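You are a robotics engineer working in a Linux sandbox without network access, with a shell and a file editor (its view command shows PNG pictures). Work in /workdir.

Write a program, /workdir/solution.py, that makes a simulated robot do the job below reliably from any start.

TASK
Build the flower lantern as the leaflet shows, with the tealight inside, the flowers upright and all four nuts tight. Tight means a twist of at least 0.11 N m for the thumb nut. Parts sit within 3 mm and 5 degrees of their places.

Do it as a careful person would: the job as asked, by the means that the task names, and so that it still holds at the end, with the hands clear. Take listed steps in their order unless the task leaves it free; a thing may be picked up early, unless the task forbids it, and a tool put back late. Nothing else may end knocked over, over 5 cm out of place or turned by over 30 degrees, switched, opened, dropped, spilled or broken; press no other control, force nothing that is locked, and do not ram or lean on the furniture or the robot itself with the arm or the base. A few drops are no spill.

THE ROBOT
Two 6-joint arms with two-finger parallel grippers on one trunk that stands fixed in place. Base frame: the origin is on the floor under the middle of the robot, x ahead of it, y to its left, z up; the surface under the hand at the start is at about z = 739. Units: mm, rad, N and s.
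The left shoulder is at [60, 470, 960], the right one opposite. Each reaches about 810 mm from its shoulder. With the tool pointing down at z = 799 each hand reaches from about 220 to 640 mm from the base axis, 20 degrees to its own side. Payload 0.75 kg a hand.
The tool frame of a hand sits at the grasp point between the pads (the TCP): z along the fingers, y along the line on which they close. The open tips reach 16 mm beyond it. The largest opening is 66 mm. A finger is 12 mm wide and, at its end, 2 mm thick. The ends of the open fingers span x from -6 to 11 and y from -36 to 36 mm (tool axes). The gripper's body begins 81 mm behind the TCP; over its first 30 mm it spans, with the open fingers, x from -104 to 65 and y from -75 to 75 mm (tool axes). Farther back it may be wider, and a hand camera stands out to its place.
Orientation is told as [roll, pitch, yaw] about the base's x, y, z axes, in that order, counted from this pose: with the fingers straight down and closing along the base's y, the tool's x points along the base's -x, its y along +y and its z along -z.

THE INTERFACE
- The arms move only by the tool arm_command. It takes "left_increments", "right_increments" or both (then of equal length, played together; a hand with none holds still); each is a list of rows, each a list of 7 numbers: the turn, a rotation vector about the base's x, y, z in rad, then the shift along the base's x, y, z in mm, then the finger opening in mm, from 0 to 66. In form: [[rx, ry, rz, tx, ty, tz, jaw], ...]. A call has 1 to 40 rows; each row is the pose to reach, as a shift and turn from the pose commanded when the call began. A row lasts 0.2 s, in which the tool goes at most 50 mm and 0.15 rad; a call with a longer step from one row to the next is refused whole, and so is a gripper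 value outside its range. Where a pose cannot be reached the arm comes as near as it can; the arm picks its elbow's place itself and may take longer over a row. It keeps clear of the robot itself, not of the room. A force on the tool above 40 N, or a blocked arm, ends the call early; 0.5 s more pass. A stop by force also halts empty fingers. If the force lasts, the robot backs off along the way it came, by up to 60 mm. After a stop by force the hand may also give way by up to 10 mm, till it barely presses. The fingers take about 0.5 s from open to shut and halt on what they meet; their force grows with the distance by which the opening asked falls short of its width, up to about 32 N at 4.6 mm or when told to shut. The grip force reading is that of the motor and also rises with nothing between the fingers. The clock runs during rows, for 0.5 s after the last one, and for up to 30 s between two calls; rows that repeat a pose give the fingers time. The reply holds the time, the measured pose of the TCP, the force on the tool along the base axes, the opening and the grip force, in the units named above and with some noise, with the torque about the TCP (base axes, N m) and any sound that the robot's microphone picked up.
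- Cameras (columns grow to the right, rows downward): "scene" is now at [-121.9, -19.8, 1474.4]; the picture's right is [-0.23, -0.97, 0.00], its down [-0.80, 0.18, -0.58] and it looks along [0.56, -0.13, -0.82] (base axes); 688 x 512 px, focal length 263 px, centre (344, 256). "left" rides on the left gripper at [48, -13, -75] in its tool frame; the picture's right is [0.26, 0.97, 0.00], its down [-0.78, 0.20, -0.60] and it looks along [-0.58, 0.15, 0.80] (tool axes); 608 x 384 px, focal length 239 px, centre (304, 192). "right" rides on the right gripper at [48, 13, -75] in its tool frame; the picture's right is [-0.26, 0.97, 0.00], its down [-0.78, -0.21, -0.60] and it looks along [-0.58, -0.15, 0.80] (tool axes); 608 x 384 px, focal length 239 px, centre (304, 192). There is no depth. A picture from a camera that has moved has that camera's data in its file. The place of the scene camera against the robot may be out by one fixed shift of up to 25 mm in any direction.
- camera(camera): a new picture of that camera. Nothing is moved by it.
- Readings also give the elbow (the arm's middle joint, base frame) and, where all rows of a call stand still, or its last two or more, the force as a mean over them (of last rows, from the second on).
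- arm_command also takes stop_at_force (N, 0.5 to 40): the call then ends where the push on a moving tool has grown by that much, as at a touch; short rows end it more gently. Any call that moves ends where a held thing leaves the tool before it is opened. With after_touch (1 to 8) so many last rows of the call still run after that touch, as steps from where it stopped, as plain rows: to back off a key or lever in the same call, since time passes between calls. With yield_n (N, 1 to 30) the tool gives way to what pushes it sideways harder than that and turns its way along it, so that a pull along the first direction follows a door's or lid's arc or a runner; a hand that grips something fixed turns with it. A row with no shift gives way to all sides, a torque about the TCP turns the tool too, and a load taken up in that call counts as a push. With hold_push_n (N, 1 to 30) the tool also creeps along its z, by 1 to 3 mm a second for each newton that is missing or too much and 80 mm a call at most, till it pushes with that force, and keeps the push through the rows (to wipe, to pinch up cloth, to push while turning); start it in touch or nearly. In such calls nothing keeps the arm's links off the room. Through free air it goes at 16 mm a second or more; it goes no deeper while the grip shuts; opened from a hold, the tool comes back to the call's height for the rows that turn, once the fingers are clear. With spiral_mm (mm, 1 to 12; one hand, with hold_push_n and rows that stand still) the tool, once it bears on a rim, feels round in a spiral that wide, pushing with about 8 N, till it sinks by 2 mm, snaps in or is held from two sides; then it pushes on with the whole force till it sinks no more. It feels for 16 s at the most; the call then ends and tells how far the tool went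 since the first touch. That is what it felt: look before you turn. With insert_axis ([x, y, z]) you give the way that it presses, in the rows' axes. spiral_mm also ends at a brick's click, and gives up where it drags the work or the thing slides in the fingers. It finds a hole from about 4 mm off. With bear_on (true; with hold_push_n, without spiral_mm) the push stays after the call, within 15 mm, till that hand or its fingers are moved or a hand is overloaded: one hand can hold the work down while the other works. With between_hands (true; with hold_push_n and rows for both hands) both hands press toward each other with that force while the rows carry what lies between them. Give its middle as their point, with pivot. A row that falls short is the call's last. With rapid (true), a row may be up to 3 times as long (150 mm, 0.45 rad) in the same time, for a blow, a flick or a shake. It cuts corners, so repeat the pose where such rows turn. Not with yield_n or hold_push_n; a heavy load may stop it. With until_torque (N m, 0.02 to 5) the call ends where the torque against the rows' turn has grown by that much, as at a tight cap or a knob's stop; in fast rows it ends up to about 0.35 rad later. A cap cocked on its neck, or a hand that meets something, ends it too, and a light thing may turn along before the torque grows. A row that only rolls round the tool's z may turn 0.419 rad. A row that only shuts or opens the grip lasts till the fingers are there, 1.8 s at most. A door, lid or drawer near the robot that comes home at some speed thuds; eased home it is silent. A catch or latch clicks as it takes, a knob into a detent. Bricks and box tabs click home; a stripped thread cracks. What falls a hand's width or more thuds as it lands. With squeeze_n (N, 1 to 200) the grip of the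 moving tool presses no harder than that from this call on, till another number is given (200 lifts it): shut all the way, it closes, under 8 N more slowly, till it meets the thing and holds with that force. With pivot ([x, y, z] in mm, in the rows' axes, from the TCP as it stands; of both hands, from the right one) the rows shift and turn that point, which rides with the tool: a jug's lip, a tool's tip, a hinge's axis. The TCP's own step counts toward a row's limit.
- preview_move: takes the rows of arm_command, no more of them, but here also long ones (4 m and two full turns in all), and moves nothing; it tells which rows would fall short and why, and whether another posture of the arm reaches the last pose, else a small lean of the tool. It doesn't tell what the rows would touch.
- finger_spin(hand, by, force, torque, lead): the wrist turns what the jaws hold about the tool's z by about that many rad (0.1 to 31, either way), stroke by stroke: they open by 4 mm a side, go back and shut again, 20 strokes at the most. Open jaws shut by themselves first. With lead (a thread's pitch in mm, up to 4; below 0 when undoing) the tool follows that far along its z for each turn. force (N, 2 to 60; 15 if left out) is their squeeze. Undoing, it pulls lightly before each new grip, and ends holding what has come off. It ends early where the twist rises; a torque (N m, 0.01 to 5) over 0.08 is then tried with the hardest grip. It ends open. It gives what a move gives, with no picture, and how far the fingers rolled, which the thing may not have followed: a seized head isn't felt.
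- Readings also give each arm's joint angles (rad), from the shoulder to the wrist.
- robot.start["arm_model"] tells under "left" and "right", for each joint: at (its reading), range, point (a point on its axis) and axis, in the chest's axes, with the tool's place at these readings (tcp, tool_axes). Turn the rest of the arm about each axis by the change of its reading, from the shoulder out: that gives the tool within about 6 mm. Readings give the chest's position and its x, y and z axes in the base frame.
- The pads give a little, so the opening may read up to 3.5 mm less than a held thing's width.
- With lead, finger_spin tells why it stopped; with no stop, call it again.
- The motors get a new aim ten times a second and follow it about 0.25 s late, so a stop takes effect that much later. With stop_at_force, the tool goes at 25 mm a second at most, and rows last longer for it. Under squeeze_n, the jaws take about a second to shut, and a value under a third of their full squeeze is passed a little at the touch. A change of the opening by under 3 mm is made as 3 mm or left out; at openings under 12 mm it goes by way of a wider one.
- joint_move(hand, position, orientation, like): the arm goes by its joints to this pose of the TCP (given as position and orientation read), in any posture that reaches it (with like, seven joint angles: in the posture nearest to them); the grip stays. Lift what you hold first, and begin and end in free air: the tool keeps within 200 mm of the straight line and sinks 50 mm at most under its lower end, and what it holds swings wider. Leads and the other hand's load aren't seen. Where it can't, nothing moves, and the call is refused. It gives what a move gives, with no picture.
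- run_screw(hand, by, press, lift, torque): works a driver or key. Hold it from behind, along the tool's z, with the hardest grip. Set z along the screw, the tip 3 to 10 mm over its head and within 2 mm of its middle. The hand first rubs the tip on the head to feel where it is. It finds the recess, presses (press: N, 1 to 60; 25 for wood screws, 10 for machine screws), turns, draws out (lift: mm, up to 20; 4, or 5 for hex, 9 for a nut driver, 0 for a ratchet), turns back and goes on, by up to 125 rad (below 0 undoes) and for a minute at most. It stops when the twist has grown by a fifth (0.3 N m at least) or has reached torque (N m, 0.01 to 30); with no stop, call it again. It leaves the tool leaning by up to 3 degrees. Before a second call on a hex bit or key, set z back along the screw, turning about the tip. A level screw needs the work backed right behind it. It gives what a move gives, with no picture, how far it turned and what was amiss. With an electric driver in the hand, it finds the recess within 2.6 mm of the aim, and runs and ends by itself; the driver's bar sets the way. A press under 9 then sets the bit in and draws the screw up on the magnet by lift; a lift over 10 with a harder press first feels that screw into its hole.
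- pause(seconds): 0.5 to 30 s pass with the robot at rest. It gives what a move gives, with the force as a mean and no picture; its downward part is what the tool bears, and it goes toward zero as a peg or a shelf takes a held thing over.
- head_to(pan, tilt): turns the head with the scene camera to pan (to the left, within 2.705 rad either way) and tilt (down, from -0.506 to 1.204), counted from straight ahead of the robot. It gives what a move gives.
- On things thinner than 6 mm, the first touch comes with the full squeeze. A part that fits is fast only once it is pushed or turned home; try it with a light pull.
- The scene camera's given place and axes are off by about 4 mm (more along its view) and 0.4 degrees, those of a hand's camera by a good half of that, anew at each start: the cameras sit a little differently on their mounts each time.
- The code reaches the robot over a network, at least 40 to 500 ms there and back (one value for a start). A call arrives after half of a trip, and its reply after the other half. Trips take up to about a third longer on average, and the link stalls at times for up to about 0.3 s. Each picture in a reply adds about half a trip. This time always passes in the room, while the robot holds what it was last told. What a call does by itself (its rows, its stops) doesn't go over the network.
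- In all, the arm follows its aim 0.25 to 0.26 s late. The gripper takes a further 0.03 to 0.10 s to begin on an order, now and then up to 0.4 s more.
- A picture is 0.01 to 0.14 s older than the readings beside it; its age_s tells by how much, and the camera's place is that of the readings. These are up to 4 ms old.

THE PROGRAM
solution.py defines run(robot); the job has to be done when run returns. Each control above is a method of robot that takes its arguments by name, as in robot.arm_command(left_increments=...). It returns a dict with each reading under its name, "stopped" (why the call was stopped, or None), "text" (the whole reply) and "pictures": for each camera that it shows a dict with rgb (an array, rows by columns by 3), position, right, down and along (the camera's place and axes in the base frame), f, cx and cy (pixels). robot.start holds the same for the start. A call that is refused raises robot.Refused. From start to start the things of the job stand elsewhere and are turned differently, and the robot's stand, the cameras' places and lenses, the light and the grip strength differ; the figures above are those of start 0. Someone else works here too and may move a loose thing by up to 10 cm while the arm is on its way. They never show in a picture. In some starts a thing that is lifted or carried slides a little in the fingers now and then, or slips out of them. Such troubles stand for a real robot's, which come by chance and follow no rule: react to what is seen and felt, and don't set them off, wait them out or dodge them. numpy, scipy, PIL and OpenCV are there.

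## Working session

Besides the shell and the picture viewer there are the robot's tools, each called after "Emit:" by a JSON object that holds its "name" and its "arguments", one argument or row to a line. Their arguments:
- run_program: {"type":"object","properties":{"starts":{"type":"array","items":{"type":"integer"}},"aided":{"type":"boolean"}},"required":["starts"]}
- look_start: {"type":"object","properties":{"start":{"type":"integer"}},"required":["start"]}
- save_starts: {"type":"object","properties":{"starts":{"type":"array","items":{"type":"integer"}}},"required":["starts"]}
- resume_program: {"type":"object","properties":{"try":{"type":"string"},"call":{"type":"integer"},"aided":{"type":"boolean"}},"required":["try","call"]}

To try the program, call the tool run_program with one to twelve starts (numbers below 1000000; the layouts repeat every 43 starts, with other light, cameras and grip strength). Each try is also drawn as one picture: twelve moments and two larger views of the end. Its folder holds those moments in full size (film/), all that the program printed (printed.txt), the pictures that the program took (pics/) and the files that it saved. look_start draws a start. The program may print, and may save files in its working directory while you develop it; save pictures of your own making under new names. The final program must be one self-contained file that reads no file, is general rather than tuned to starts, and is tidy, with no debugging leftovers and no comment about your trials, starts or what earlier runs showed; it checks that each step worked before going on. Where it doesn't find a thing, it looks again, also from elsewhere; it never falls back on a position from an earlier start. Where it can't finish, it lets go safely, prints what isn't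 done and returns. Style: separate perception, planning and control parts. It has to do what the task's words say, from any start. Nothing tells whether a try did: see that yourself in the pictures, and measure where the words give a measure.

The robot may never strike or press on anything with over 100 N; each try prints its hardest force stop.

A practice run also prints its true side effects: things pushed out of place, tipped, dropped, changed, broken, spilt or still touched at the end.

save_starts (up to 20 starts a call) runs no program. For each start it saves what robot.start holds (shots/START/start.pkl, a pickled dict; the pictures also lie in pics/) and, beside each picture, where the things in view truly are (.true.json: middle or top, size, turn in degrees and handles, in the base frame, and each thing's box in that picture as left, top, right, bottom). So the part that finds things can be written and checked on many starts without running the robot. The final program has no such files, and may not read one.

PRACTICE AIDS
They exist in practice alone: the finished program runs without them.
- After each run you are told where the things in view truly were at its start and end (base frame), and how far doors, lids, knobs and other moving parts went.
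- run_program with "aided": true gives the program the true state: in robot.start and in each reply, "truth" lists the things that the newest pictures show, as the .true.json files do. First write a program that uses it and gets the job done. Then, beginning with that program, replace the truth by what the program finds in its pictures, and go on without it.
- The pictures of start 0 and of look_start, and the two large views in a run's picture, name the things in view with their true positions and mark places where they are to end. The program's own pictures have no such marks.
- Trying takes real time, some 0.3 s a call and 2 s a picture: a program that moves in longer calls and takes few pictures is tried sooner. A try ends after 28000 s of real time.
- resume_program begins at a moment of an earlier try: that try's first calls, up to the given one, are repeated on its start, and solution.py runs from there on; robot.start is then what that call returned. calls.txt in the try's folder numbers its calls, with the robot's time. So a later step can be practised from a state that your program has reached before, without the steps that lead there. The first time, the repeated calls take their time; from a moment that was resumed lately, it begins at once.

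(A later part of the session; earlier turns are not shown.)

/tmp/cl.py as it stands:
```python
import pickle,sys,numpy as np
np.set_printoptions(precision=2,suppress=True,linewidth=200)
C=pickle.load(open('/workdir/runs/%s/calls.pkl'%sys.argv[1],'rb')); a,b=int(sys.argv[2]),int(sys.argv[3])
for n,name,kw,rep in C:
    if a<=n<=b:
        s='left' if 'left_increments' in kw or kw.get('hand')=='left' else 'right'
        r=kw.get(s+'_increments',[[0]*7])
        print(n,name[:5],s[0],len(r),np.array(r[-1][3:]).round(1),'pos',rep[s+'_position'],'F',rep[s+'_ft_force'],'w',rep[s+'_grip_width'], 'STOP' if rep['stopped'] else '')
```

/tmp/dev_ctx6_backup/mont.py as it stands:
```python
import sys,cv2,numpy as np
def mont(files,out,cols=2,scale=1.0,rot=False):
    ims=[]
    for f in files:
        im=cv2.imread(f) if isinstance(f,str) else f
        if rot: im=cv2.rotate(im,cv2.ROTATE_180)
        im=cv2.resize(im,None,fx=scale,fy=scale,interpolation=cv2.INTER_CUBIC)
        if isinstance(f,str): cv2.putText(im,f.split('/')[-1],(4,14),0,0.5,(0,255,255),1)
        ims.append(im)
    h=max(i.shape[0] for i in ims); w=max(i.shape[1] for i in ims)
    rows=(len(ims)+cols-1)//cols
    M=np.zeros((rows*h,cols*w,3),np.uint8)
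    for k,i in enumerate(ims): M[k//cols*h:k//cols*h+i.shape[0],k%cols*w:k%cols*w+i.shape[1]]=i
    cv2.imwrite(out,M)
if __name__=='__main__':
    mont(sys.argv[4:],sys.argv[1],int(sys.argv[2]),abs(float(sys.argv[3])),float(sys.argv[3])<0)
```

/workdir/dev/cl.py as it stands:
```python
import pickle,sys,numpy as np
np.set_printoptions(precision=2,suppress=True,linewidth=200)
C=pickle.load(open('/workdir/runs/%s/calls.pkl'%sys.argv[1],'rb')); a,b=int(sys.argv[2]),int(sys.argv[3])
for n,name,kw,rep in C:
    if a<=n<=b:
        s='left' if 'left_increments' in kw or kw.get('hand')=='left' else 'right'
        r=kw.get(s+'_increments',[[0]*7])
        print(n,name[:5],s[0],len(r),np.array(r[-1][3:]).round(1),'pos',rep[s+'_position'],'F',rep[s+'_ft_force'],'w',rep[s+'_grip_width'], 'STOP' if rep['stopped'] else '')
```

```bash
cd /workdir; cat dev/p1_basics.py dev/p2_shapes.py; cat /tmp/ps.sh
```

```text
"""Builds the flower lantern of the leaflet: tealight, posts, panes, roof and thumb nuts.

Lengths are in mm, angles in rad, poses are 4 x 4 matrices in the robot's base frame.
"""
import copy
import functools
import itertools

import cv2
import numpy as np
from scipy.sparse.csgraph import dijkstra
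from scipy.spatial import ConvexHull, KDTree
from scipy.spatial.transform import Rotation

# ======================================================================================
# Geometry
# ======================================================================================

UP = np.array([0.0, 0.0, 1.0])
SIDES = {"left": 1, "right": -1}


class Trouble(Exception):
    """A step did not work out."""


def rot(vector):
    return Rotation.from_rotvec(vector).as_matrix()


def rotvec(matrix):
    return Rotation.from_matrix(matrix).as_rotvec()


def rot_x(a):
    c, s = np.cos(a), np.sin(a)
    return np.array([[1, 0, 0], [0, c, -s], [0, s, c]])


def rot_y(a):
    c, s = np.cos(a), np.sin(a)
    return np.array([[c, 0, s], [0, 1, 0], [-s, 0, c]])


def rot_z(a):
    c, s = np.cos(a), np.sin(a)
    return np.array([[c, -s, 0], [s, c, 0], [0, 0, 1]])


def pose(position=(0, 0, 0), axes=None):
    T = np.eye(4)
    T[:3, 3] = position
    if axes is not None:
        T[:3, :3] = axes
    return T


def inverse(T):
    return pose(-T[:3, :3].T @ T[:3, 3], T[:3, :3].T)


def apply(T, points):
    return np.asarray(points, float) @ T[:3, :3].T + T[:3, 3]


def shifted(T, shift):
    return pose(T[:3, 3] + shift, T[:3, :3])


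def raised(T, height):
    return shifted(T, UP * height)


def difference(to, start):
    """Shift and rotation vector, along the base axes, that lead from start to to."""
    return np.r_[to[:3, 3] - start[:3, 3], rotvec(to[:3, :3] @ start[:3, :3].T)]


def moved(T, step):
    return pose(T[:3, 3] + step[:3], rot(step[3:]) @ T[:3, :3])


def between(a, b, spacing=15.0):
    """Poses on the straight way from a to b, b included."""
    step = difference(b, a)
    count = int(max(np.linalg.norm(step[:3]) / spacing, np.linalg.norm(step[3:]) / 0.1)) + 1
    return [moved(a, step * k / count) for k in range(1, count + 1)]


def unit(v):
    return v / np.maximum(np.linalg.norm(v, axis=-1, keepdims=True), 1e-9)


def wrap(angle, period=2 * np.pi):
    return (angle + period / 2) % period - period / 2


def yaw_of(T):
    return np.arctan2(T[1, 0] - T[0, 1], T[0, 0] + T[1, 1])


def tilt_of(T):
    return np.arccos(np.clip(T[2, 2], -1, 1))


def standing(x, y, z, yaw=0.0):
    return pose((x, y, z), rot_z(yaw))


def levelled(T):
    return standing(*T[:3, 3], yaw_of(T))


def turn_between(a, b):
    """The shortest rotation that takes direction a to direction b."""
    axis = np.cross(a, b)
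    return rot(unit(axis) * np.arctan2(np.linalg.norm(axis), a @ b))


POINTING_DOWN = np.diag([-1.0, 1.0, -1.0])


def tool_axes(roll, pitch, yaw):
    return rot_z(yaw) @ rot_y(pitch) @ rot_x(roll) @ POINTING_DOWN


class Kinematics:
    """One arm's linkage, and how its true posture and camera differ from the readings."""

    UPPER_ARM = np.array([59.55, 0.0, 300.0])
    FOREARM = 300.0
    HAND = 199.7
    WRIST_TO_TOOL = np.array([[0, 0, 1.0], [0, 1, 0], [-1, 0, 0]])
    # Spread of the errors: joint offsets, sag of the joints, shift and turn of the camera in its own axes.
    ERROR_SPREAD = np.array([0.02, 0.01, 0.01, 0.05, 0.04, 0.05,
                             1e-5, 0.003, 0.003, 0.005, 0.003, 1e-5,
                             1.4, 1.4, 4.0, 0.004, 0.004, 0.004])

    def __init__(self, shoulder, mount):
        self.shoulder = np.asarray(shoulder, float)
        self.mount = mount
        self.errors = np.zeros(len(self.ERROR_SPREAD))
        self.stand = np.eye(4)  # the robot's frame in one that is truly level

    def links(self, q):
        """Elbow, wrist, the six joint axes and the tool's pose."""
        R = rot_z(q[0]) @ rot_y(q[1])
        elbow = self.shoulder + R @ self.UPPER_ARM
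        fore = R @ rot_y(q[2] - np.pi / 2)
        wrist = elbow + fore[:, 0] * self.FOREARM
        hand = fore @ rot_x(q[3]) @ rot_y(q[4])
        axes = np.array([UP, R[:, 1], R[:, 1], fore[:, 0], hand[:, 1], hand[:, 0]])
        return elbow, wrist, axes, pose(wrist + hand[:, 0] * self.HAND, hand @ rot_x(q[5]) @ self.WRIST_TO_TOOL)

    def forward(self, q):
        return self.links(q)[3]

    def jacobian(self, q, point=None):
        elbow, wrist, axes, T = self.links(q)
        pivots = np.array([self.shoulder, self.shoulder, elbow, wrist, wrist, wrist])
        return np.vstack([np.cross(axes, (T[:3, 3] if point is None else point) - pivots).T, axes.T])

    def solve(self, T):
        """Joint angles with the elbow up, or None beyond the arm's reach."""
        w = T[:3, 3] - T[:3, 2] * self.HAND - self.shoulder
        out, distance, upper = np.hypot(w[0], w[1]), np.linalg.norm(w), np.linalg.norm(self.UPPER_ARM)
        cosine = (upper ** 2 + distance ** 2 - self.FOREARM ** 2) / (2 * upper * distance)
        if abs(cosine) > 1:
            return None
        lean = np.arctan2(out, w[2]) - np.arccos(cosine)
        fore = np.arctan2(out - upper * np.sin(lean), w[2] - upper * np.cos(lean))
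        waist, shoulder = np.arctan2(w[1], w[0]), lean - np.arctan2(self.UPPER_ARM[0], self.UPPER_ARM[2])
        W = (rot_z(waist) @ rot_y(fore - np.pi / 2)).T @ T[:3, :3] @ self.WRIST_TO_TOOL.T
        return np.array([waist, shoulder, fore - shoulder, np.arctan2(W[1, 0], -W[2, 0]),
                         np.arccos(np.clip(W[0, 0], -1, 1)), np.arctan2(W[0, 1], W[0, 2])])

    def weight_arms(self, q):
        """Lever of the hand's weight about each joint, in forearm lengths."""
        T = self.forward(q)
        return -self.jacobian(q, T[:3, 3] - 130 * T[:3, 2])[2] / self.FOREARM

    def deviation(self, q, errors=None):
        """True minus read joint angles."""
        errors = self.errors if errors is None else errors
        return errors[:6] + errors[6:12] * self.weight_arms(q)

    def camera_in_tool(self, errors=None):
        return self.mount @ moved(np.eye(4), (self.errors if errors is None else errors)[12:])

    def true_tool(self, q, errors=None):
        return self.stand @ self.forward(q + self.deviation(q, errors))

    def true_camera(self, q, errors=None):
        return self.true_tool(q, errors) @ self.camera_in_tool(errors)

    def reading_for(self, T):
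        """The joint readings at which the tool truly is at T, or None."""
        q = self.solve(inverse(self.stand) @ T)
        return None if q is None else q - self.deviation(q - self.errors[:6])


# ======================================================================================
# The shapes of the kit's parts and of the gripper
# ======================================================================================

COLOURS = ("brown", "pink", "reddish", "gold", "white", "tan", "flame", "any")


def convex(corners):
    """The planes of the convex body round the corners; inside, plane @ (x, y, z, 1) < 0."""
    return np.unique(ConvexHull(corners).equations.round(6), axis=0)


def box(xs, ys, zs):
    return np.array(list(itertools.product(xs, ys, zs)), float)


def ring_directions(count):
    angles = np.arange(count) * 2 * np.pi / count
    return np.c_[np.cos(angles), np.sin(angles), np.zeros(count)]


def outside_by(planes, points):
    return (points @ planes[:, :3].T + planes[:, 3]).max(-1)


def line(a, b, spacing):
    count = max(1, round(np.linalg.norm(np.subtract(b, a)) / spacing))
    return np.add(a, (np.arange(count)[:, None] + 0.5) / count * np.subtract(b, a))


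class Shape:
    """A rigid thing made of blocks and drums; its origin is the middle of its underside."""

    def __init__(self, name, colour, spacing, turns):
        self.name, self.colour, self.spacing = name, colour, spacing
        self.turns = turns          # how many turns about z leave it the same; 0 for a round thing
        self.solids, self.drums = [], []
        self.edges = np.zeros((0, 13))  # point, direction, the normals of the two faces, colour
        self.skin = np.zeros((0, 3))

    def add_edge(self, points, direction, face, other_face, colour=None):
        columns = np.broadcast_arrays(points, direction, face, other_face)
        index = np.full((len(points), 1), COLOURS.index(colour or self.colour))
        self.edges = np.vstack([self.edges, np.hstack([*columns, index])])

    def block(self, size, foot=(0, 0, 0)):
        half, axes = np.array(size) / 2, np.eye(3)
        middle = foot + UP * half
        self.solids.append(convex(middle + half * box(*[(-1, 1)] * 3)))
        for i, s, t in itertools.product(range(3), (-1, 1), (-1, 1)):
            along, face, other = axes[i], s * axes[i - 1], t * axes[i - 2]
            ends = [middle + half * (face + other + end * along) for end in (-1, 1)]
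            self.add_edge(line(*ends, self.spacing), along, face, other)
        ticks = [np.linspace(-h, h, int(h / 2.5) + 2) for h in half]
        points = box(*ticks)
        self.skin = np.vstack([self.skin, middle + points[(abs(points) == half).any(1)]])
        return self

    def circle(self, radius, middle, face, outward=1, colour=None):
        out = ring_directions(max(12, round(2 * np.pi * radius / min(self.spacing, 2.0))))
        self.add_edge(middle + radius * out, np.cross(UP, out), face, outward * out if outward else face, colour)
        return self

    def drum(self, radius, height, foot=(0, 0, 0), colour=None, rims=True, solid=True):
        foot, out = np.array(foot, float), ring_directions(16)
        ends = foot, foot + UP * height
        if solid:
            self.solids.append(convex(np.vstack([end + radius * out for end in ends])))
        if rims:
            self.circle(radius, ends[0], -UP, colour=colour).circle(radius, ends[1], UP, colour=colour)
        self.drums.append((line(*ends, self.spacing), radius, COLOURS.index(colour or self.colour)))
        out = ring_directions(int(radius * 1.3) + 3)
        levels = np.linspace(*ends, int(height / 4) + 2)
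        self.skin = np.vstack([self.skin, (levels[:, None] + radius * out).reshape(-1, 3)])
        return self

    def square(self, side, middle):
        for out in ring_directions(4):
            along = np.cross(UP, out)
            ends = [middle + side / 2 * (out + end * along) for end in (-1, 1)]
            self.add_edge(line(*ends, self.spacing), along, UP, UP)
        return self

    def finish(self):
        """Leaves out the edges at which its pieces join."""
        points, across = self.edges[:, :3], 0.2 * (self.edges[:, 6:9] - self.edges[:, 9:12])
        joined = np.zeros(len(points), bool)
        for planes, sign in itertools.product(self.solids, (-1, 1)):
            joined |= outside_by(planes, points + sign * across) < -0.01
        self.edges = self.edges[~joined]
        low, high = self.skin.min(0), self.skin.max(0)
        self.height, self.middle = high[2], (low + high) / 2
        self.radius = np.linalg.norm(self.skin[:, :2], axis=1).max()
        self.bound = np.linalg.norm(self.skin - self.middle, axis=1).max()
        return self

    def outline(self, eye):
        """The edges that face the eye: points, directions, outward directions (zero within
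        the outline) and colours."""
        e = self.edges
        facing = [((eye - e[:, :3]) * e[:, k:k + 3]).sum(1) > 0 for k in (6, 9)]
        outward = (e[:, 6:9] + e[:, 9:12]) * (facing[0] != facing[1])[:, None]
        rows = [np.hstack([e[:, :6], outward, e[:, 12:]])[facing[0] | facing[1]]]
        for middles, radius, colour in self.drums:
            toward = (eye - middles[0]) * [1, 1, 0]
            if np.linalg.norm(toward) > 1.5 * radius:
                for sign in (-1, 1):
                    out = rot_z(sign * np.arccos(radius / np.linalg.norm(toward))) @ unit(toward)
                    rows.append(np.hstack([middles + radius * out, np.tile([*UP, *out, colour], (len(middles), 1))]))
        rows = np.vstack(rows)
        return rows[:, :3], rows[:, 3:6], rows[:, 6:9], rows[:, 9].astype(int)

    def hides(self, points, eye):
        """Which points the shape hides from the eye, both in its own frame."""
        hidden = np.zeros(len(points), bool)
        ways = eye - points
        nearest = np.clip(((self.middle - points) * ways).sum(1) / (ways ** 2).sum(1), 0, 1)
        near = np.linalg.norm(points + nearest[:, None] * ways - self.middle, axis=1) < self.bound
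        if near.any():
            for planes in self.solids:
                rate = ways[near] @ planes[:, :3].T + 1e-9
                meets = -(points[near] @ planes[:, :3].T + planes[:, 3] + 0.3) / rate
                enters = np.where(rate < 0, meets, 0).max(1, initial=0)
                hidden[near] |= enters < np.where(rate > 0, meets, 1).min(1, initial=1)
        return hidden


ROD_PLACES = 40.0 * np.array([[1, 1, 0], [-1, 1, 0], [-1, -1, 0], [1, -1, 0]])
BASE_SIDE, BASE_TOP, POCKET_FLOOR, RING_TOP = 120.0, 20.0, 14.0, 28.0
ROD_WIDTH, ROD_TOP = 4.8, 119.0
POST_WIDTH, POST_HEIGHT = 18.0, 92.0
PANE_WIDTH, PANE_THICKNESS, PANE_HEIGHT = 68.0, 4.0, 85.0
ROOF_SIDE, ROOF_PLATE, KNOB_RADIUS = 112.0, 5.0, 15.0
NUT_RADIUS, NUT_HEIGHT = 10.0, 11.5
TEALIGHT_RADIUS, TEALIGHT_HEIGHT = 19.0, 19.5
BOARD_SIZE = np.array([300.0, 640.0, 11.0])


def base_shape():
    shape = Shape("base", "brown", 3.0, 4).block((BASE_SIDE, BASE_SIDE, BASE_TOP))
    shape.drum(22.4, RING_TOP - BASE_TOP, UP * BASE_TOP, "gold", rims=False, solid=False)
    shape.circle(22.5, UP * (RING_TOP - 1), UP, 1, "gold").circle(19.9, UP * (RING_TOP - 1), UP, -1, "gold")
    for place in ROD_PLACES:
        shape.square(20.5, place + UP * BASE_TOP)
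        shape.drum(ROD_WIDTH / 2, ROD_TOP - 12 - BASE_TOP, place + UP * BASE_TOP, "any", rims=False)
        shape.drum(ROD_WIDTH / 2, 12, place + UP * (ROD_TOP - 12), "any")
    return shape.finish()


def post_shape():
    shape = Shape("post", "brown", 2.0, 4).block((11, 11, POST_HEIGHT))
    for place in ROD_PLACES:
        shape.block((6.5, 6.5, POST_HEIGHT), np.sign(place) * (POST_WIDTH - 6.6) / 2)
    return shape.circle(3.0, UP * POST_HEIGHT, UP, 0, "any").circle(3.0, 0 * UP, -UP, 0, "any").finish()


def roof_shape():
    shape = Shape("roof", "brown", 3.0, 4).block((ROOF_SIDE, ROOF_SIDE, ROOF_PLATE))
    for place in ROD_PLACES:
        shape.circle(3.6, place + UP * ROOF_PLATE, UP, 0, "any")
    shape.drum(KNOB_RADIUS, 24, UP * 9, rims=False).circle(18, UP * ROOF_PLATE, UP, 0)
    return shape.drum(18, 1, UP * 34).drum(8, 7, UP * 35, rims=False).finish()


def nut_shape():
    shape = Shape("nut", "gold", 1.5, 0).drum(NUT_RADIUS, NUT_HEIGHT - 1.2, 0.6 * UP)
    for level, face in ((0, -UP), (NUT_HEIGHT, UP)):
        shape.circle(2.75, UP * level, face, 0, "any").circle(NUT_RADIUS - 0.6, UP * level, face, 0)
    return shape.finish()


def tealight_shape():
    shape = Shape("tealight", "white", 2.0, 0).drum(TEALIGHT_RADIUS, TEALIGHT_HEIGHT)
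    return shape.drum(3.5, 12, UP * (TEALIGHT_HEIGHT + 3), "flame", rims=False).finish()


BASE, POST, ROOF, NUT, TEALIGHT = base_shape(), post_shape(), roof_shape(), nut_shape(), tealight_shape()
PANE = Shape("pane", "reddish", 1.0, 2).block((PANE_WIDTH, PANE_THICKNESS, PANE_HEIGHT)).finish()
BOARD = Shape("board", "tan", 8.0, 2).block(BOARD_SIZE).finish()


@functools.lru_cache
def symmetries(shape, upright=False):
    """The poses at which a shape looks as it does at the origin."""
    count = shape.turns or 24
    turns = [standing(0, 0, 0, k * 2 * np.pi / count) for k in range(count)]
    if shape in (POST, NUT) and not upright:
        turns += [pose(UP * shape.height, rot_x(np.pi)) @ turn for turn in turns]
    return np.array(turns)


# Cuts through a finger: z, the two ends in x, and its inner and outer face from the pad's plane.
FINGER_CUTS = ((16, -1, 6, 0, 2), (0, -8, 11, 1, 11), (-20, -16, 17, 2, 19), (-48, -29, 27, 5, 24), (-75, -22, 22, 5, 24))
FINGERTIP = 16.0
FULL_OPENING = 66.0


def finger_corners(opening, sign):
    return np.vstack([box((x0, x1), sign * (opening / 2 + np.array([inner, outer])), (z,))
                      for z, x0, x1, inner, outer in FINGER_CUTS])
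export OMP_NUM_THREADS=1 OPENBLAS_NUM_THREADS=1; cd /workdir; A=("$@"); h=$(( (${#A[@]}+1)/2 ))
(python3 dev/plansim.py ${A[@]:0:$h} > /tmp/a.txt 2>&1 &  python3 dev/plansim.py ${A[@]:$h} > /tmp/b.txt 2>&1; wait); cat /tmp/a.txt /tmp/b.txt | sed 's/DRAG/D/g; s/nut/n/g; s/N N/NN/g; s/N N/NN/g; s/no way was found to//; s/\.00//g; s/^\([0-9]*\) ([^)]*) ([^)]*)/\1/'| cut -c1-330
```

```bash
cd /workdir; cat dev/plansim.py; (bash /tmp/ps.sh $(seq 0 42) > /tmp/ps_all.txt 2>&1 &) ; echo started
```

```text
# offline: planning on true layouts with teleporting hands
exec(open('/workdir/dev/lib.py').read())
from tab import truth
NAMES={'lantern base':BASE,'battery tealight':TEALIGHT,'lantern roof':ROOF,'grooved post':POST,'flower pane':PANE,'thumb nut':NUT}
VERB='-v' in sys.argv
def log(*a):
    if VERB: print('   ',*a)
rng=np.random.default_rng(0)
class FakeArm:
    def __init__(s,r,side): s.side=side; s.kinematics=Kinematics((60,470*SIDES[side],960),np.eye(4))
Arm=FakeArm
class Hand:
    def __init__(s,arm,planner): s.side=arm.side; s.planner=planner; s.bench=planner.bench; s.part=None
    def park(s): pass
    def take(s,part,grip):
        t=s.planner.taking(s.side,part,grip,s.planner.obstacles(part))[1]; assert t is not None
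        s.part,s.grip,s.held=part,grip,grip.held; s.tilt=np.degrees(np.arccos(-t[2,2]))
    def put(s,places): s.part.pose=shifted(places[0],np.r_[rng.normal(size=2)*1.5,0]); ACT.append(s.side[0]+':'+s.part.shape.name[:3]+'(%.0f,%.0f)'%(s.tilt,np.degrees(s.grip.tilt))); s.part=None
    def build(s,seat):
        p=s.part; p.seat=seat; p.pose=s.bench.seat_pose(p.shape,seat); p.tight=True; s.part=None
        ACT.append(p.shape.name[0].upper() if p.shape is not PANE else 'F')
        s.bench.move_base(moved(s.bench.base.pose,rng.normal(size=6)*np.array([1,1,0,0,0,0.01])*(3 if p.shape is NUT else 1)))
    def drag(s,grip,route):
        T=T0=s.bench.base.pose
        for st in np.diff(route,axis=0): T=trailing(T,grip,st)
        s.bench.move_base(moved(T,rng.normal(size=6)*[2,2,0,0,0,0.03])); ACT.append('%s:DRAG(%d,%d,%d)'%(s.side[0],*s.bench.base.pose[:2,3],np.degrees(wrap(yaw_of(T)-yaw_of(T0)))))
def layout(n):
    T=truth(n); B=Builder(None); bench=B.bench
    b=[t for t in T if 'board' in t['name']]
    c=b[0]['centre'] if b else [min(t['centre'][0] for t in T if 'post' in t['name'])-25,max(t['centre'][1] for t in T if 'post' in t['name'])-275]
    bench.board=standing(c[0],c[1],750.4)
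    for t in T:
        sh=NAMES.get(t['name'])
        if sh is None: continue
        R=rot_z(np.radians(t['yaw'])); tl=np.radians(t['tilt'])
        if not sh.turns and 0.1<tl<3: R=rot(tl*np.cross(UP,bench.outward(np.array(t['centre'])))) if tl<1.4 else R@rot_x(tl)
        P=pose(t['centre']-R@sh.middle,R)
        if sh.turns: P[2,3]=750.4
        if sh is BASE: bench.base.pose=P
        else: bench.parts.append(Part(sh,P))
        if sh is PANE: bench.racks.append(Part(RACK,P))
    if bench.missing(NUT): bench.parts.append(Part(NUT,standing(c[0]-100,c[1]-120,750.4) if n!=3 else standing(504,-323,750.4)))
    return B
MAPS=[]
def drawmap(b,text):
    im=np.full((300,480,3),255,np.uint8); f=lambda p:np.int32(np.c_[240-(p[:,1]-b.board[1,3])*0.6,150-(p[:,0]-b.board[0,3])*0.6])
    cv2.polylines(im,[f(apply(b.board,np.array([[150,320,0],[-150,320,0],[-150,-320,0],[150,-320,0]])))],True,(0,0,0))
    for p in b.parts+b.racks: cv2.fillConvexPoly(im,cv2.convexHull(f(p.skin)),{BASE:(0,80,160),ROOF:(0,160,0),NUT:(0,200,255),PANE:(255,0,255),TEALIGHT:(200,200,0)}.get(p.shape,(90,90,90)))
    for s in (1,-1): cv2.circle(im,tuple(map(int,f(np.array([[60,470*s,0]]))[0])),int(585*.6),(255,0,0))
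    cv2.putText(im,text,(4,16),0,0.6,(0,0,255),2); return im
if __name__=='__main__':
  for n in [int(a) for a in sys.argv[1:] if a.isdigit()] or range(43):
    B=layout(n); ACT=[]; t=time.time(); err=''; p0=B.bench.base.pose[:2,3].copy()
    try:
        for k in range(45):
            if not B.undone(): break
            B.step()
    except Trouble as e:
        err='!!!! '+str(e); P=B.planner
        for p in B.bench.loose():
            if p.shape.name in str(e):
                o=P.obstacles(p); ok=lambda o:[(s[0],round(np.degrees(g.tilt))) for s in SIDES for g in GRIPS[p.shape] if P.taking(s,p,g,o)[0]<np.inf]
                rough=[(s[0],round(np.degrees(g.tilt))) for s in SIDES for g in GRIPS[p.shape] if P.rough_costs(s,p.pose@symmetries(p.shape)@g.tool,[LIFT*UP],STAND_OFF).min()<np.inf]
                err+='\n      %s takes %d alone %d rough %s'%(txt(p.pose),len(ok(o)),len(ok(o[:1]+1000)),rough[:1]+rough[-1:])
        if '-m' in sys.argv: MAPS.append(drawmap(B.bench,str(n)))
    print(n,'(%d,%d) (%d,%d)'%(*B.bench.board[:2,3],*p0),' '.join(ACT).replace('P P P P','PPPP').replace('F F F F','FFFF'),err,'UNDONE' if B.undone() else '','%.0fs'%(time.time()-t),flush=True)
  if MAPS: mont(MAPS,'/tmp/map%s.png'%sys.argv[-1],4)
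started
```

```bash
cd /workdir; cat dev/lg.sh; grep -n "TROUBLE\|BUILD\|SHIFT\|DRAG" runs/031_start78/log.txt | cut -c1-170; tail -30 runs/031_start78/log.txt | cut -c1-150
```

```text
# lg.sh RUN from to [grep -v pattern]
awk -v a=$2 -v b=$3 '$1>=a && $1<=b' /workdir/runs/$1/log.txt | grep -v "^.\{10\}        true" | grep -v "  \(nut\|roof\|post\|pane\|tealight\) 0\.[0-9][0-9] (" | grep -v "${4:-zzzz}" | sed 's/<run_path>.Trouble: //; s/  */ /g; s/\[ /[/g; s/\. / /g' | cut -c1-${W:-125}
56:  62   88 SHIFT roof (304.9 76.7 748.9 yaw 8.1 tilt 0.1) -> (322.1 313.9 747.8 yaw -0.3 tilt 0.0) left 0 0.6
71:  81  142 SHIFT nut (398.9 -125.6 748.2 yaw 0.0 tilt 0.5) -> (289.3 -271.0 747.8 yaw -0.3 tilt 0.0) right 0 2.5
74:  84  152 TROUBLE <run_path>.Trouble: the nut is not where it was ['work', 'step', 'step', 'move_lantern', '<genexpr>', 'shift', 'take', 'grasp', 'locate']
93: 143  239 DRAG (479.3 126.8 747.6 yaw -16.0 tilt 0.2) [-140. -140.    0.] 8 of 8 left [-40. -40.  65.] 10
122: 171  278 SHIFT tealight (576.9 -50.7 748.0 yaw 0.3 tilt 27.3) -> (306.5 178.9 747.8 yaw -0.3 tilt 0.0) left 70 30.5
136: 188  303 BUILD tealight (300.2 169.4 747.6 yaw 29.7 tilt 0.1) seat 0 left 5
159: 212  334 BUILD post (527.0 302.5 748.0 yaw 89.5 tilt 0.2) seat 3 left 25
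189: 245  379 BUILD post (526.8 230.7 748.2 yaw 90.0 tilt 0.3) seat 0 left 10
225: 281  430 BUILD post (451.9 303.0 748.6 yaw 89.8 tilt 0.3) seat 2 left 15
255: 312  470 BUILD post (452.0 230.9 748.1 yaw 90.4 tilt 0.4) seat 1 left 0
285: 342  510 BUILD pane (494.4 -258.7 748.5 yaw -0.4 tilt 2.0) seat 3 right 15
315: 377  559 BUILD pane (494.0 -202.4 748.1 yaw -0.3 tilt 2.3) seat 0 right 15
339: 405  598 BUILD pane (494.0 -146.1 747.4 yaw -0.1 tilt 2.3) seat 2 right 0
368: 439  642 TROUBLE <run_path>.Trouble: the pane doesn't sit in its place ['work', 'step', 'step', 'build']
381: 498  728 BUILD pane (495.6 -89.8 747.9 yaw -0.0 tilt 4.2) seat 1 right 5
411: 529  778 BUILD roof (322.6 313.3 748.9 yaw -89.9 tilt 0.1) seat 0 left 10
478: 607  900 BUILD nut (325.1 -218.6 748.4 yaw 0.0 tilt 0.8) seat 3 right 0
553: 721 1045 BUILD nut (378.7 -205.1 747.7 yaw -0.0 tilt 1.2) seat 1 right 0
620: 807 1224 TROUBLE <run_path>.Trouble: the right arm was stopped: stopped in row 24 (right hand): the held thing left the tool; the commanded pose is now the measured 
662: 944 1426 BUILD nut (347.3 -152.2 748.3 yaw 0.0 tilt 2.1) seat 2 right 0
743:1054 1572 BUILD nut (455.8 -61.8 748.2 yaw -0.0 tilt 1.6) seat 0 right 0
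751:1066 1588 TROUBLE <run_path>.Trouble: the nut can't be built in as it is held ['work', 'step', 'step', 'build', 'bring']
1035 1553    more q6 2.37 0.07 [1.3 3.4 1.8]
1036 1554    more q6 2.40 0.08 [ 0.5 -1.1  0.2]
1036 1554    turned 37.397036600186354 0.08376546538646701 [ 0.5 -1.1  0.2] False
1041 1560    nut gap 1.31 [ 3.   2.3 -0.1] 0.66 [ 0.13 -0.1  18.9 ]
1041 1560         true [278.0, -11.0, 867.0] 129.0 0 mine-true [-0.1 -0.6  0.1]
1043 1562    step q6 -2.56 0.04 [ 0.  -1.7  0.5]
1044 1563    step q6 -2.40 -0.05 [-0.7 -1.5 -0.3]
1045 1564    step q6 -2.27 0.23 [ 0.1 -0.1 -0.2]
1046 1565    more q6 -2.24 0.14 [ 0.  -1.2  0.2]
1047 1566    more q6 -2.22 0.25 [-2.1 -4.7 -0.3]
1048 1567    more q6 -2.18 0.15 [ 0.6 -0.3  0.7]
1049 1568    more q6 -2.16 0.23 [-0.6 -1.6  1. ]
1050 1568    more q6 -2.14 0.22 [1.9 2.5 1.4]
1050 1568    turned 37.95035124751382 0.21964226530812972 [1.9 2.5 1.4] True
1054 1572    lantern (332.7 6.3 749.1 yaw -25.7 tilt 0.0) [ 0.8  0.4 -0.  -3.6  0.6 30. ] 0.25 1029
1054 1572    lantern (335.2 -3.7 749.1 yaw -36.3 tilt 0.0) [   3.3   -9.6    0.    -3.3    0.9 -153.5] 0.28 1006
1054 1572    lantern (330.7 10.8 748.6 yaw -20.9 tilt 0.0) [ -1.1   4.9  -0.5  -3.6   0.3 114.6] 0.25 1049
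1054 1572    lantern (336.4 -16.3 749.7 yaw -49.3 tilt 0.4) [   4.5  -22.2    0.5    0.8   -4.2 -381.6] 0.67 752
1054 1572         true [335.0, -17.0, 809.0] -140.0 0 mine-true [1.  0.5 0.2]
1054 1572 sites 0.7 [(336, -16)]
1054 1572 BUILD nut (455.8 -61.8 748.2 yaw -0.0 tilt 1.6) seat 0 right 0
1056 1578    locate nut (455.8 -61.4 748.1 yaw -0.0 tilt 0.0) [ -0.    0.4  -0.1  -2.3 -27.    0. ] 0.65 325
1056 1578         true [456.0, -60.0, 756.0] -18.0 0 mine-true [-0.2 -1.4 -2.2]
1062 1585    at grip [ 0.5  1.8  1.7  5.1 -3.5  3.1]
1063 1586    width 16.8
1064 1586    gripped [-1.4 -0.7 -0.4 -0.9  6.5 -0.5] 0.95 165
1066 1588    held [ 0.1  0.1 -0.4  0.6  0.9 13.6] 0.89 168
1066 1588         true [456.0, -59.0, 783.0] -8.0 0 mine-true [ 0.1 -0.6 -1.6]
1066 1588 TROUBLE <run_path>.Trouble: the nut can't be built in as it is held ['work', 'step', 'step', 'build', 'bring']
1125 1677    lantern (335.8 -18.0 748.4 yaw -49.6 tilt 0.2) [-0.6 -1.7 -1.3 -5.9  5.5 -5.3] 0.81 7210
```

```bash
cd /workdir; W=130 bash dev/lg.sh 031_start78 721 945; python3 dev/cl.py 031_start78 800 808 | cut -c1-220
```

```text
 721 1045 lantern (351.4 -22.2 748.6 yaw -0.4 tilt 0.1) [0.9 2.1 -0.1 -5.7 0.2 -52.3] 0.30 1592
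 721 1045 lantern (358.6 -15.6 748.8 yaw -10.0 tilt 0.0) [8.1 8.8 0.2 -3.4 -1.4 -219.8] 0.71 1513
 721 1045 sites 5.7 [(359, -16)]
 721 1045 BUILD nut (378.7 -205.1 747.7 yaw -0.0 tilt 1.2) seat 1 right 0
 723 1053 locate nut (379.7 -204.5 748.1 yaw -0.0 tilt 0.0) [1 0.6 0.4 14.7 -13.4 0 ] 0.86 316
 728 1058 at grip [-0.8 -0.5 -0.1 4.1 -2.5 3.8]
 729 1059 width 17.0
 730 1059 gripped [-0.3 -0.7 -0.4 -0.4 4.1 -0 ] 0.95 177
 732 1061 held [-0 0.1 0.2 -0.2 2.1 3.6] 0.92 177
 734 1068 held [-0.1 0 -0.1 -1.1 1 3.7] 0.73 177
 734 1068 lantern (357.9 -14.9 748.9 yaw -10.1 tilt 0.2) [-0.7 0.6 0 1.6 3.2 -1.9] 0.80 861
 737 1072 held [0 -0.2 0.1 2.1 1.2 4.7] 0.67 177
 737 1072 lantern (357.9 -16.0 748.6 yaw -9.9 tilt 0.3) [-0 -1 -0.2 -6.4 -1.2 3.5] 0.61 724
 739 1075 above [0.3 -0 -1.1 -1.7 2.3 -2.4] [4.9 9.7 -1.2] [1.32 6.1 -9.92 0.42 4.55 -1.01]
 740 1078 on rod -2.5 [-3.8 -4.6 7.3]
 743 1083 held [-0.8 0.2 -1.3 -0.6 1.4 3.3] 0.76 162
 743 1083 height 6.1
 748 1098 held [-0.3 -0.1 0.7 1.1 1.1 6.4] 0.69 165
 748 1098 lantern (357.2 -13.3 748.7 yaw -8.8 tilt 0.2) [-0.7 2.7 0.1 2.2 1.3 18.1] 0.61 656
 751 1102 above [0.6 -0.1 0.8 8.1 -2.6 4.2] [1.5 3.5 0.9] [1.29 5.17 -11.13 -0.03 4.33 0.53]
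 752 1104 on rod 0.5 [4.3 11.4 2.6]
 755 1108 held [-0 0 0 -0.1 1.6 7.1] 0.77 165
 755 1108 height 9.1
 760 1124 held [0.1 0 -0.2 0.8 0.6 6.8] 0.67 165
 760 1124 lantern (357.2 -13.4 748.6 yaw -8.8 tilt 0.2) [0 -0.1 -0.1 -0.2 -0.7 0.8] 0.62 745
 762 1127 above [-0.6 0.1 -1.2 -2.2 2.3 -2.8] [-5.8 -10.8 -2.1] [1.73 7.64 -15.82 0.5 7.8 1.38]
 763 1129 on rod -2.1 [4.7 9.6 12.4]
 766 1134 held [0 0.3 -1.7 -0.2 0.4 3.7] 0.43 159
 766 1134 height 5.9
 771 1150 held [0.6 -0.1 -0.5 0.7 -0.3 5 ] 0.44 156
 771 1150 lantern (357.1 -13.7 748.7 yaw -8.9 tilt 0.3) [-0.1 -0.2 0.1 -2.3 -1.5 -1.1] 0.61 664
 775 1156 above [-0.1 -0.6 2.4 -3.5 7.5 -0.4] [5.2 11.4 -0.3] [1.71 4.38 -14.15 -1.02 7.95 1.23]
 776 1158 on rod -2.1 [1.2 2.2 8.4]
 779 1163 held [1.6 0.1 -2.1 0.2 -1.7 2.7] 0.49 165
 779 1163 height 8.3
 784 1179 held [2 0.5 -2.8 0.5 -2.2 -0.1] 0.56 162
 784 1179 lantern (354.6 -12.4 748.7 yaw -9.6 tilt 0.2) [-2.5 1.3 0 2.4 2.1 -13 ] 0.60 629
 788 1184 above [-0.5 -1.1 -3.5 -19.1 9 1.2] [-0.6 -0.7 -0.2] [2.03 5.11 -10.25 -1.11 9.23 1.89]
 789 1186 on rod 5.6 [-3.6 -8.8 5.7]
 792 1191 held [0.9 0.2 -1.6 0.9 -1.5 2.8] 0.55 159
 792 1191 height 13.5
 797 1207 held [-1.3 -0.2 2.5 -0.3 0.9 2.1] 0.59 162
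 797 1207 lantern (354.3 -12.5 748.8 yaw -9.6 tilt 0.2) [-0.3 -0.1 0.1 -1.3 -0.3 0.5] 0.59 593
 801 1211 above [-1 -0.9 -3.5 -11.2 0 -0.7] [4 5.6 16.3] [2.03 17.28 -8.96 -0.36 8.17 1.89]
 802 1212 on rod 5.9 [1.2 0.6 17.7]
 805 1217 held [0 -0.3 -4 0.6 -0.2 -0.5] 0.64 156
 805 1217 height 12.9
 806 1223 STOP stopped in row 24 (right hand): the held thing left the tool; the commanded pose is now the measured one
 807 1224 TROUBLE the right arm was stopped: stopped in row 24 (right hand): the held thing left the tool; the commanded pose is n
 867 1311 lantern (359.2 -6.7 748.6 yaw -13.1 tilt 0.1) [4.9 5.8 -0.3 3.6 -4.9 -61.8] 0.74 9219
 867 1311 at seat nut 1 [0.3 -0.4 5.8 5.4 7.6 0 ] 0.69 689
 869 1326 lantern (358.8 -7.3 748.2 yaw -13.0 tilt 0.3) [-0.4 -0.6 -0.4 -4.8 1.9 2.2] 0.76 839
 876 1334 nut gap 6.79 [0.2 -0.1 1 ] 0.64 [1.4 -0.82 13.32]
 880 1338 settled [1 -1.3 4.7 -5.3 -7.9 -0 ] [0.9 -1.1 2.8 -9.3 -8.3 4.1]
 882 1343 turned None 0.0004740518865287619 [-3.1 8 0.4] False
 887 1348 nut gap 5.99 [-0.3 2.3 -0.2] 0.72 [0.33 -0.75 15.69]
 891 1353 settled [0.8 -0.2 2.3 -18.2 -9.5 -0 ] [0.9 0.3 0.1 -17.9 -11.5 -2 ]
 893 1357 turned None 0.029546998444266073 [2.1 -3.5 2.3] False
 898 1364 nut gap 5.29 [-0.8 0.8 -0.1] 0.72 [0.13 0 17.3 ]
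 900 1369 turned None 0.03220528868930917 [-0.7 1.1 -0.3] False
 905 1375 nut gap 4.49 [-1 1.2 -0.2] 0.71 [0.73 0.48 18.47]
 909 1379 settled [-0.5 -0.6 -0.5 -27.6 -15.5 0 ] [-1.2 0.7 -0.7 -20.8 -12.7 4 ]
 911 1384 turned None 0.041764949089145846 [-1.8 2.5 0.7] False
 916 1389 nut gap 4.13 [-4.3 1.1 0.2] 0.69 [-1.17 2.86 19.46]
 919 1393 settled [-3.2 0.9 -1.4 -23.3 -25.3 -0 ] [0.4 -0 -0.3 -7.6 2.5 -4.8]
 921 1397 turned None 0.03036802935736914 [1.7 -2.7 -0.1] False
 926 1403 nut gap 3.18 [-0.1 1.3 -0.3] 0.74 [-2.08 0.41 19.77]
 927 1404 settled [-0.6 2 -1.8 4.4 14.1 0 ] [0.7 0.1 0.1 1.6 1.8 -5.1]
 929 1409 turned None 0.0020339415786482943 [-0.1 -0.7 0.9] False
 934 1414 nut gap 2.46 [-1.6 2.3 -0.1] 0.71 [0.46 0.04 17.59]
 936 1419 STOP stopped in row 13 (left hand): the torque grew by the amount asked; the commanded pose is now the measured one
 938 1421 more q6 1.62 0.17 [1.9 -3.3 -0.3]
 939 1422 more q6 1.64 0.24 [-0.2 -1.5 -0.2]
 940 1423 more q6 1.67 0.19 [2.2 -2.7 4.5]
 940 1423 turned None 0.1911088747424297 [2.2 -2.7 4.5] True
 944 1426 lantern (348.0 0.6 747.6 yaw -17.2 tilt 0.2) [-3 -0.9 -0.6 2.4 -1.3 -73.1] 0.38 1865
 944 1426 lantern (338.6 -2.9 747.6 yaw -27.2 tilt 0.1) [-12.4 -4.4 -0.5 3.6 -1.7 -248.6] 0.78 1859
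 944 1426 sites 4.0 [(339, -3)]
 944 1426 BUILD nut (347.3 -152.2 748.3 yaw 0.0 tilt 2.1) seat 2 right 0
800 arm_c r 1 [-0.6 -0.3 -3.8  0. ] pos [318.1, 34.6, 887.6] F [0.7, 1.7, 13.1] w 16.8 
801 arm_c r 1 [-1.2 -1.7 -3.6  0. ] pos [318.2, 34.6, 887.5] F [4.0, 5.6, 16.3] w 16.8 
802 arm_c r 3 [ 0.8  1.6 -5.1  0. ] pos [318.8, 35.7, 886.9] F [1.2, 0.6, 17.7] w 16.8 
803 arm_c r 14 [0. 0. 0. 0.] pos [315.8, 38.3, 881.8] F [2.5, 7.6, 17.3] w 17.0 
804 arm_c r 1 [ 0.8  4.9 15.5  0. ] pos [315.7, 38.3, 881.8] F [-3.1, -4.4, 4.0] w 16.8 
806 arm_c r 38 [ 2.1 -1.4  0.7  0. ] pos [311.7, 37.3, 878.6] F [1.7, 1.9, 3.6] w 0.0 STOP
807 joint r 1 [0 0 0 0] pos [311.2, 36.7, 879.8] F [-4.5, -8.3, -2.3] w 0.0 
808 arm_c l 1 [ 3.2 -0.4 -0.1 41.1] pos [257.0, 444.0, 1000.6] F [-2.8, 0.7, 0.0] w 41.2 
```

```bash
cd /workdir; for n in 43 44 47 49 52 55 58 59 66 78; do echo -n "$n: "; grep -h "on rod\|  height\|nut gap\|turned.*True" runs/031_start$n/log.txt | awk '/on rod/{printf "| r%s ", $5} /height/{printf "h%s ", $4; f=1} /nut gap/{ if(f){printf "g%s ", $5; f=0}; last=$5} /turned/{printf "..g%s T%.0f ", last, $4}'; echo; done
```

```text
43: 
44: 
47: | r-4.0 h3.4 g4.10 ..g0.75 T37 | r-3.6 h2.8 g3.83 ..g0.61 T37 | r-3.0 h2.9 g4.18 ..g0.70 T37 | r-3.3 h2.6 g3.79 ..g1.11 T38 
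49: | r-2.1 h4.9 g4.98 ..g2.16 T37 | r-2.4 h2.1 g5.83 ..g1.53 T42 | r-2.9 h4.2 g5.25 ..g1.00 T37 | r-2.8 h4.9 g5.68 ..g2.48 T37 
52: | r-3.2 h4.3 g5.46 ..g0.92 T37 | r-2.9 h3.9 g5.41 ..g1.88 T38 | r-2.8 h4.3 g5.48 ..g2.15 T38 | r-2.6 h4.0 g5.73 ..g1.81 T38 
55: | r-3.3 h5.1 g4.18 ..g1.06 T38 | r-2.3 h5.0 g5.06 ..g1.66 T38 | r-1.9 h4.2 g5.21 ..g1.59 T38 
58: | r-1.5 h6.5 | r-2.6 h5.4 g5.54 ..g2.02 T37 | r-1.0 h9.4 | r-1.1 h5.1 g5.05 ..g2.15 T37 | r-1.2 h5.6 g5.49 ..g2.79 T37 | r-3.0 h4.1 g4.59 ..g0.90 T37 
59: | r-6.7 h2.7 g4.10 ..g1.38 T28 | r-3.5 h3.5 g4.24 ..g0.91 T28 | r-2.9 h5.3 g5.34 | r-4.4 h3.6 g5.28 
66: | r-3.7 h3.4 g5.49 ..g2.28 T38 
78: | r-2.7 h4.4 g5.27 ..g1.96 T38 | r-2.5 h6.1 | r0.5 h9.1 | r-2.1 h5.9 | r-2.1 h8.3 | r5.6 h13.5 | r5.9 h12.9 g6.79 ..g2.46 T0 | r-2.6 h3.7 g5.51 ..g1.31 T38 
```

```bash
cd /workdir; cat dev/offl.py; cat dev/lib.py; grep -B8 -A3 "can't be built in\|no place was" runs/031_start58/log.txt runs/031_start59/log.txt | grep -v "   true" | cut -c14-175
```

```text
# offline access to a dev run: state, views
exec(open('/workdir/dev/lib.py').read())
import json,re
SHAPES={s.name:s for s in (BASE,POST,ROOF,NUT,TEALIGHT,PANE,RACK,BOARD)}
class Run:
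    def __init__(s,run):
        s.dir='/workdir/runs/'+run; s.calls=pickle.load(open(s.dir+'/calls.pkl','rb')); s.states=sorted(int(f[:4]) for f in os.listdir(s.dir+'/state'))
        S=s.state(s.states[0]); s.K={}
        for k,a in S['arms'].items(): K=s.K[k]=Kinematics((60,470*SIDES[k],960),a['mount']); K.errors,K.stand=a['errors'],a['stand']; K.balance=a['balance']
        s.pics={int(os.path.basename(f).split('_')[0]):f for f in glob.glob(s.dir+'/pics/*.json') if 'true' not in f and 'scene' not in f}
        s.cams=[int(l.split()[0]) for l in open(s.dir+'/calls.txt') if l.split()[-1]=='camera']
        s.pics=sorted((json.load(open(f)).get('time_s',int(os.path.basename(f).split('_')[0])),os.path.getmtime(f),f) for f in glob.glob(s.dir+'/pics/*.json') if 'true' not in f and not os.path.basename(f).startswith('000_'))
        s.cams=s.cams[len(s.cams)-len(s.pics):]; s.byc=dict(zip(s.cams,[p[2] for p in s.pics]))
    def state(s,n): return pickle.load(open(s.dir+'/state/%04d.pkl'%max(k for k in s.states if k<=n),'rb'))
    def bench(s,n):
        S=s.state(n); b=Bench(); b.board=S['board']
        def P(d): p=Part(SHAPES[d['shape']],d['pose']); vars(p).update(d,shape=p.shape); return p
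        b.parts=[P(d) for d in S['parts']]; b.base=b.parts[0]; b.racks=[P(d) for d in S['racks']]; return b
    def view(s,n):
        f=s.byc[n]; side='left' if 'left' in os.path.basename(f) else 'right'
        p=json.load(open(f)); p['rgb']=cv2.imread(f[:-4]+'png')[...,::-1].copy()
        r=[c for c in s.calls if c[0]<n]; v=View(p,side,s.K[side],r[-1][3][side+'_grip_width'] if r else 66); v.balance=s.K[side].balance; v.n=n; return v
    def views(s,a,b): return [s.view(n) for n in s.cams if a<=n<=b]
def crop(v,c,r=45,size=400,text=None):
    p,d=v.project(np.array(c,float)); rp=r*v.f/d; s=size/2/rp; M=np.array([[s,0,size/2-p[0]*s],[0,s,size/2-p[1]*s]])
    im=cv2.warpAffine(v.rgb[...,::-1].copy(),M,(size,size),flags=cv2.INTER_CUBIC); im=((im/255.)**0.6*255).astype(np.uint8)
    cv2.putText(im,text or str(v.n),(4,16),0,0.55,(0,255,255),2); return im
# dev helper: exec all parts
import glob,sys,os,pickle,time
sys.path.insert(0,'/workdir/dev')
for _f in sorted(glob.glob('/workdir/dev/p[0-9]*.py')): exec(compile(open(_f).read(),_f,'exec'))
from mont import mont
np.set_printoptions(precision=2,suppress=True,linewidth=200)
class Thing:
    def __init__(s,shape,T): s.shape=shape; s.pose=T
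def show(view,shape,T,others=(),held=False,size=450,r=None,gamma=0.7,more=(),riders=()):
    px=group_edges([Part(shape,np.eye(4)),*riders],T,view,others,held)[0]
    W=view.tool@T if held else T
    if len(px): c=(px.min(0)+px.max(0))/2; r=r or (px.max(0)-px.min(0)).max()/2+12
    else: c=view.project(W[:3,3])[0]; r=r or 80
    s=size/2/r; M=np.array([[s,0,size/2-c[0]*s],[0,s,size/2-c[1]*s]])
    im=cv2.warpAffine(view.rgb[...,::-1].copy(),M,(size,size),flags=cv2.INTER_CUBIC); im=((im/255.)**gamma*255).astype(np.uint8)
    for pts,col in [(px,(0,255,0))]+[(expected_edges(a,b,view,(),h)[0],(255,255,0)) for a,b,h in more]:
        for p in pts: cv2.circle(im,tuple(int(round(a*16)) for a in (p-c)*s+size/2),14,col,-1,cv2.LINE_AA,4)
    return im
def txt(T): return "(%.2f %.2f %.2f yaw %.2f tilt %.2f)"%(*T[:3,3],np.degrees(yaw_of(T)),np.degrees(tilt_of(T)))
def classpic(v):
    c=v.colours.astype(np.float32)/255; pal=np.array([[0,60,160],[255,80,255],[0,255,255],[255,255,255],[90,130,110]],np.float32)
    im=np.clip(np.tensordot(c[[0,1,3,4,5]].transpose(1,2,0),pal,1),0,255); im[v.free==0]*=0.4; return im.astype(np.uint8)
def mm(d): return (d*[1,1,1,1e3,1e3,1e3]).round(2)
log=print
t58/log.txt- 103  161 BUILD tealight (510.1 80.4 748.9 yaw 0.1 tilt 1.2) seat 0 left 0
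t58/log.txt- 106  171    locate tealight (509.3 80.8 748.4 yaw 0.1 tilt 0.1) [-0.8  0.5 -0.5  2.5 19.9  0.1] 0.96 285
t58/log.txt- 112  177    at grip [  2.3  -1.1   3.8  -8.4 -12.5   4.7]
t58/log.txt- 113  178    width 35.9
t58/log.txt- 114  178    gripped [-1.   0.3  0.7  5.4  0.2 -0.2] 0.76 236
t58/log.txt- 116  180    held [-0.1  0.   0.3 -2.4  0.3 -0.9] 0.78 236
t58/log.txt: 116  180 TROUBLE <run_path>.Trouble: the tealight can't be built in as it is held ['work', 'step', 'step', 'build', 'bring']
t58/log.txt- 175  261    lantern (313.2 -13.0 749.7 yaw -3.5 tilt 0.2) [ 0.1  0.1 -0.1 -3.2 -3.6 -1.1] 0.79 6566
t58/log.txt- 175  261    roof 0.00 (273.1 197.6 769.2 yaw -89.1 tilt 0.4) 0.77 4427
t58/log.txt- 175  261    post 0.00 (478.4 134.5 793.8 yaw 90.2 tilt 0.9) 0.70 2610

t59/log.txt- 971 1397 BUILD nut (319.5 58.4 751.8 yaw 0.3 tilt 25.2) seat 1 left 0
t59/log.txt- 973 1410    locate nut (319.6 59.2 755.0 yaw 0.8 tilt 30.8) [  0.1   0.8   3.2 -30.6 -99.8  16.9] 0.78 310
t59/log.txt- 976 1413    at grip [-0.3 -0.2  0.9  0.4  0.5 -2.1]
t59/log.txt- 977 1414    width 18.1
t59/log.txt- 978 1414    gripped [ 0.8 -0.3  0.1 19.6  5.  26.7] 0.80 186
t59/log.txt- 980 1416    held [ -0.3  -0.1  -0.5 -18.2  -0.8  -0.3] 0.85 174
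t59/log.txt: 980 1416 TROUBLE <run_path>.Trouble: the nut can't be built in as it is held ['work', 'step', 'step', 'build', 'bring']
t59/log.txt-1039 1501    lantern (377.4 -1.7 752.6 yaw -13.2 tilt 0.6) [ 1.  -1.  -0.  -4.3 -2.1 -8.2] 0.73 7373
t59/log.txt-1039 1501    nut 0.00 (520.0 11.6 755.3 yaw 0.0 tilt 0.0) 0.00 0
t59/log.txt-1039 1501    nut 0.00 (442.2 60.4 754.8 yaw -0.1 tilt 5.9) 0.02 643

t59/log.txt-1039 1501    nut 0.00 (442.2 60.4 754.8 yaw -0.1 tilt 5.9) 0.02 643
t59/log.txt-1039 1501    nut 0.00 (520.0 11.6 755.3 yaw 0.0 tilt 0.0) 0.00 0
t59/log.txt-1039 1501    nut 0.00 (536.0 11.6 743.3 yaw 0.0 tilt 0.0) 0.00 0
t59/log.txt-1039 1501    nut 0.00 (444.0 79.6 749.3 yaw 0.0 tilt 0.0) 0.00 0
t59/log.txt-1039 1501    nut 0.00 (476.0 191.6 752.3 yaw 0.0 tilt 0.0) 0.00 0
t59/log.txt-1093 1584    lantern (377.6 -1.6 752.6 yaw -13.2 tilt 0.7) [ 0.2  0.   0.  -1.9  1.   0.1] 0.72 9518
t59/log.txt-1093 1584    nut 0.00 (520.0 11.6 755.3 yaw 0.0 tilt 0.0) 0.00 0
t59/log.txt-1093 1584    nut 0.00 (520.0 11.6 755.3 yaw 0.0 tilt 0.0) 0.00 0
t59/log.txt:1093 1584 TROUBLE <run_path>.Trouble: no place was found for the nut ['work', 'step', 'step', 'go_on_with', 'set_down']
t59/log.txt-1151 1673    lantern (377.4 -1.7 753.2 yaw -13.3 tilt 0.7) [-0.2 -0.1  0.6  1.6  1.2 -2.3] 0.70 7177
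t59/log.txt-1151 1673    nut 0.00 (461.8 30.8 749.3 yaw -0.0 tilt 1.3) 0.03 435
t59/log.txt-1151 1673    nut 0.00 (499.4 -79.3 744.4 yaw 0.0 tilt 0.5) 0.03 263
```

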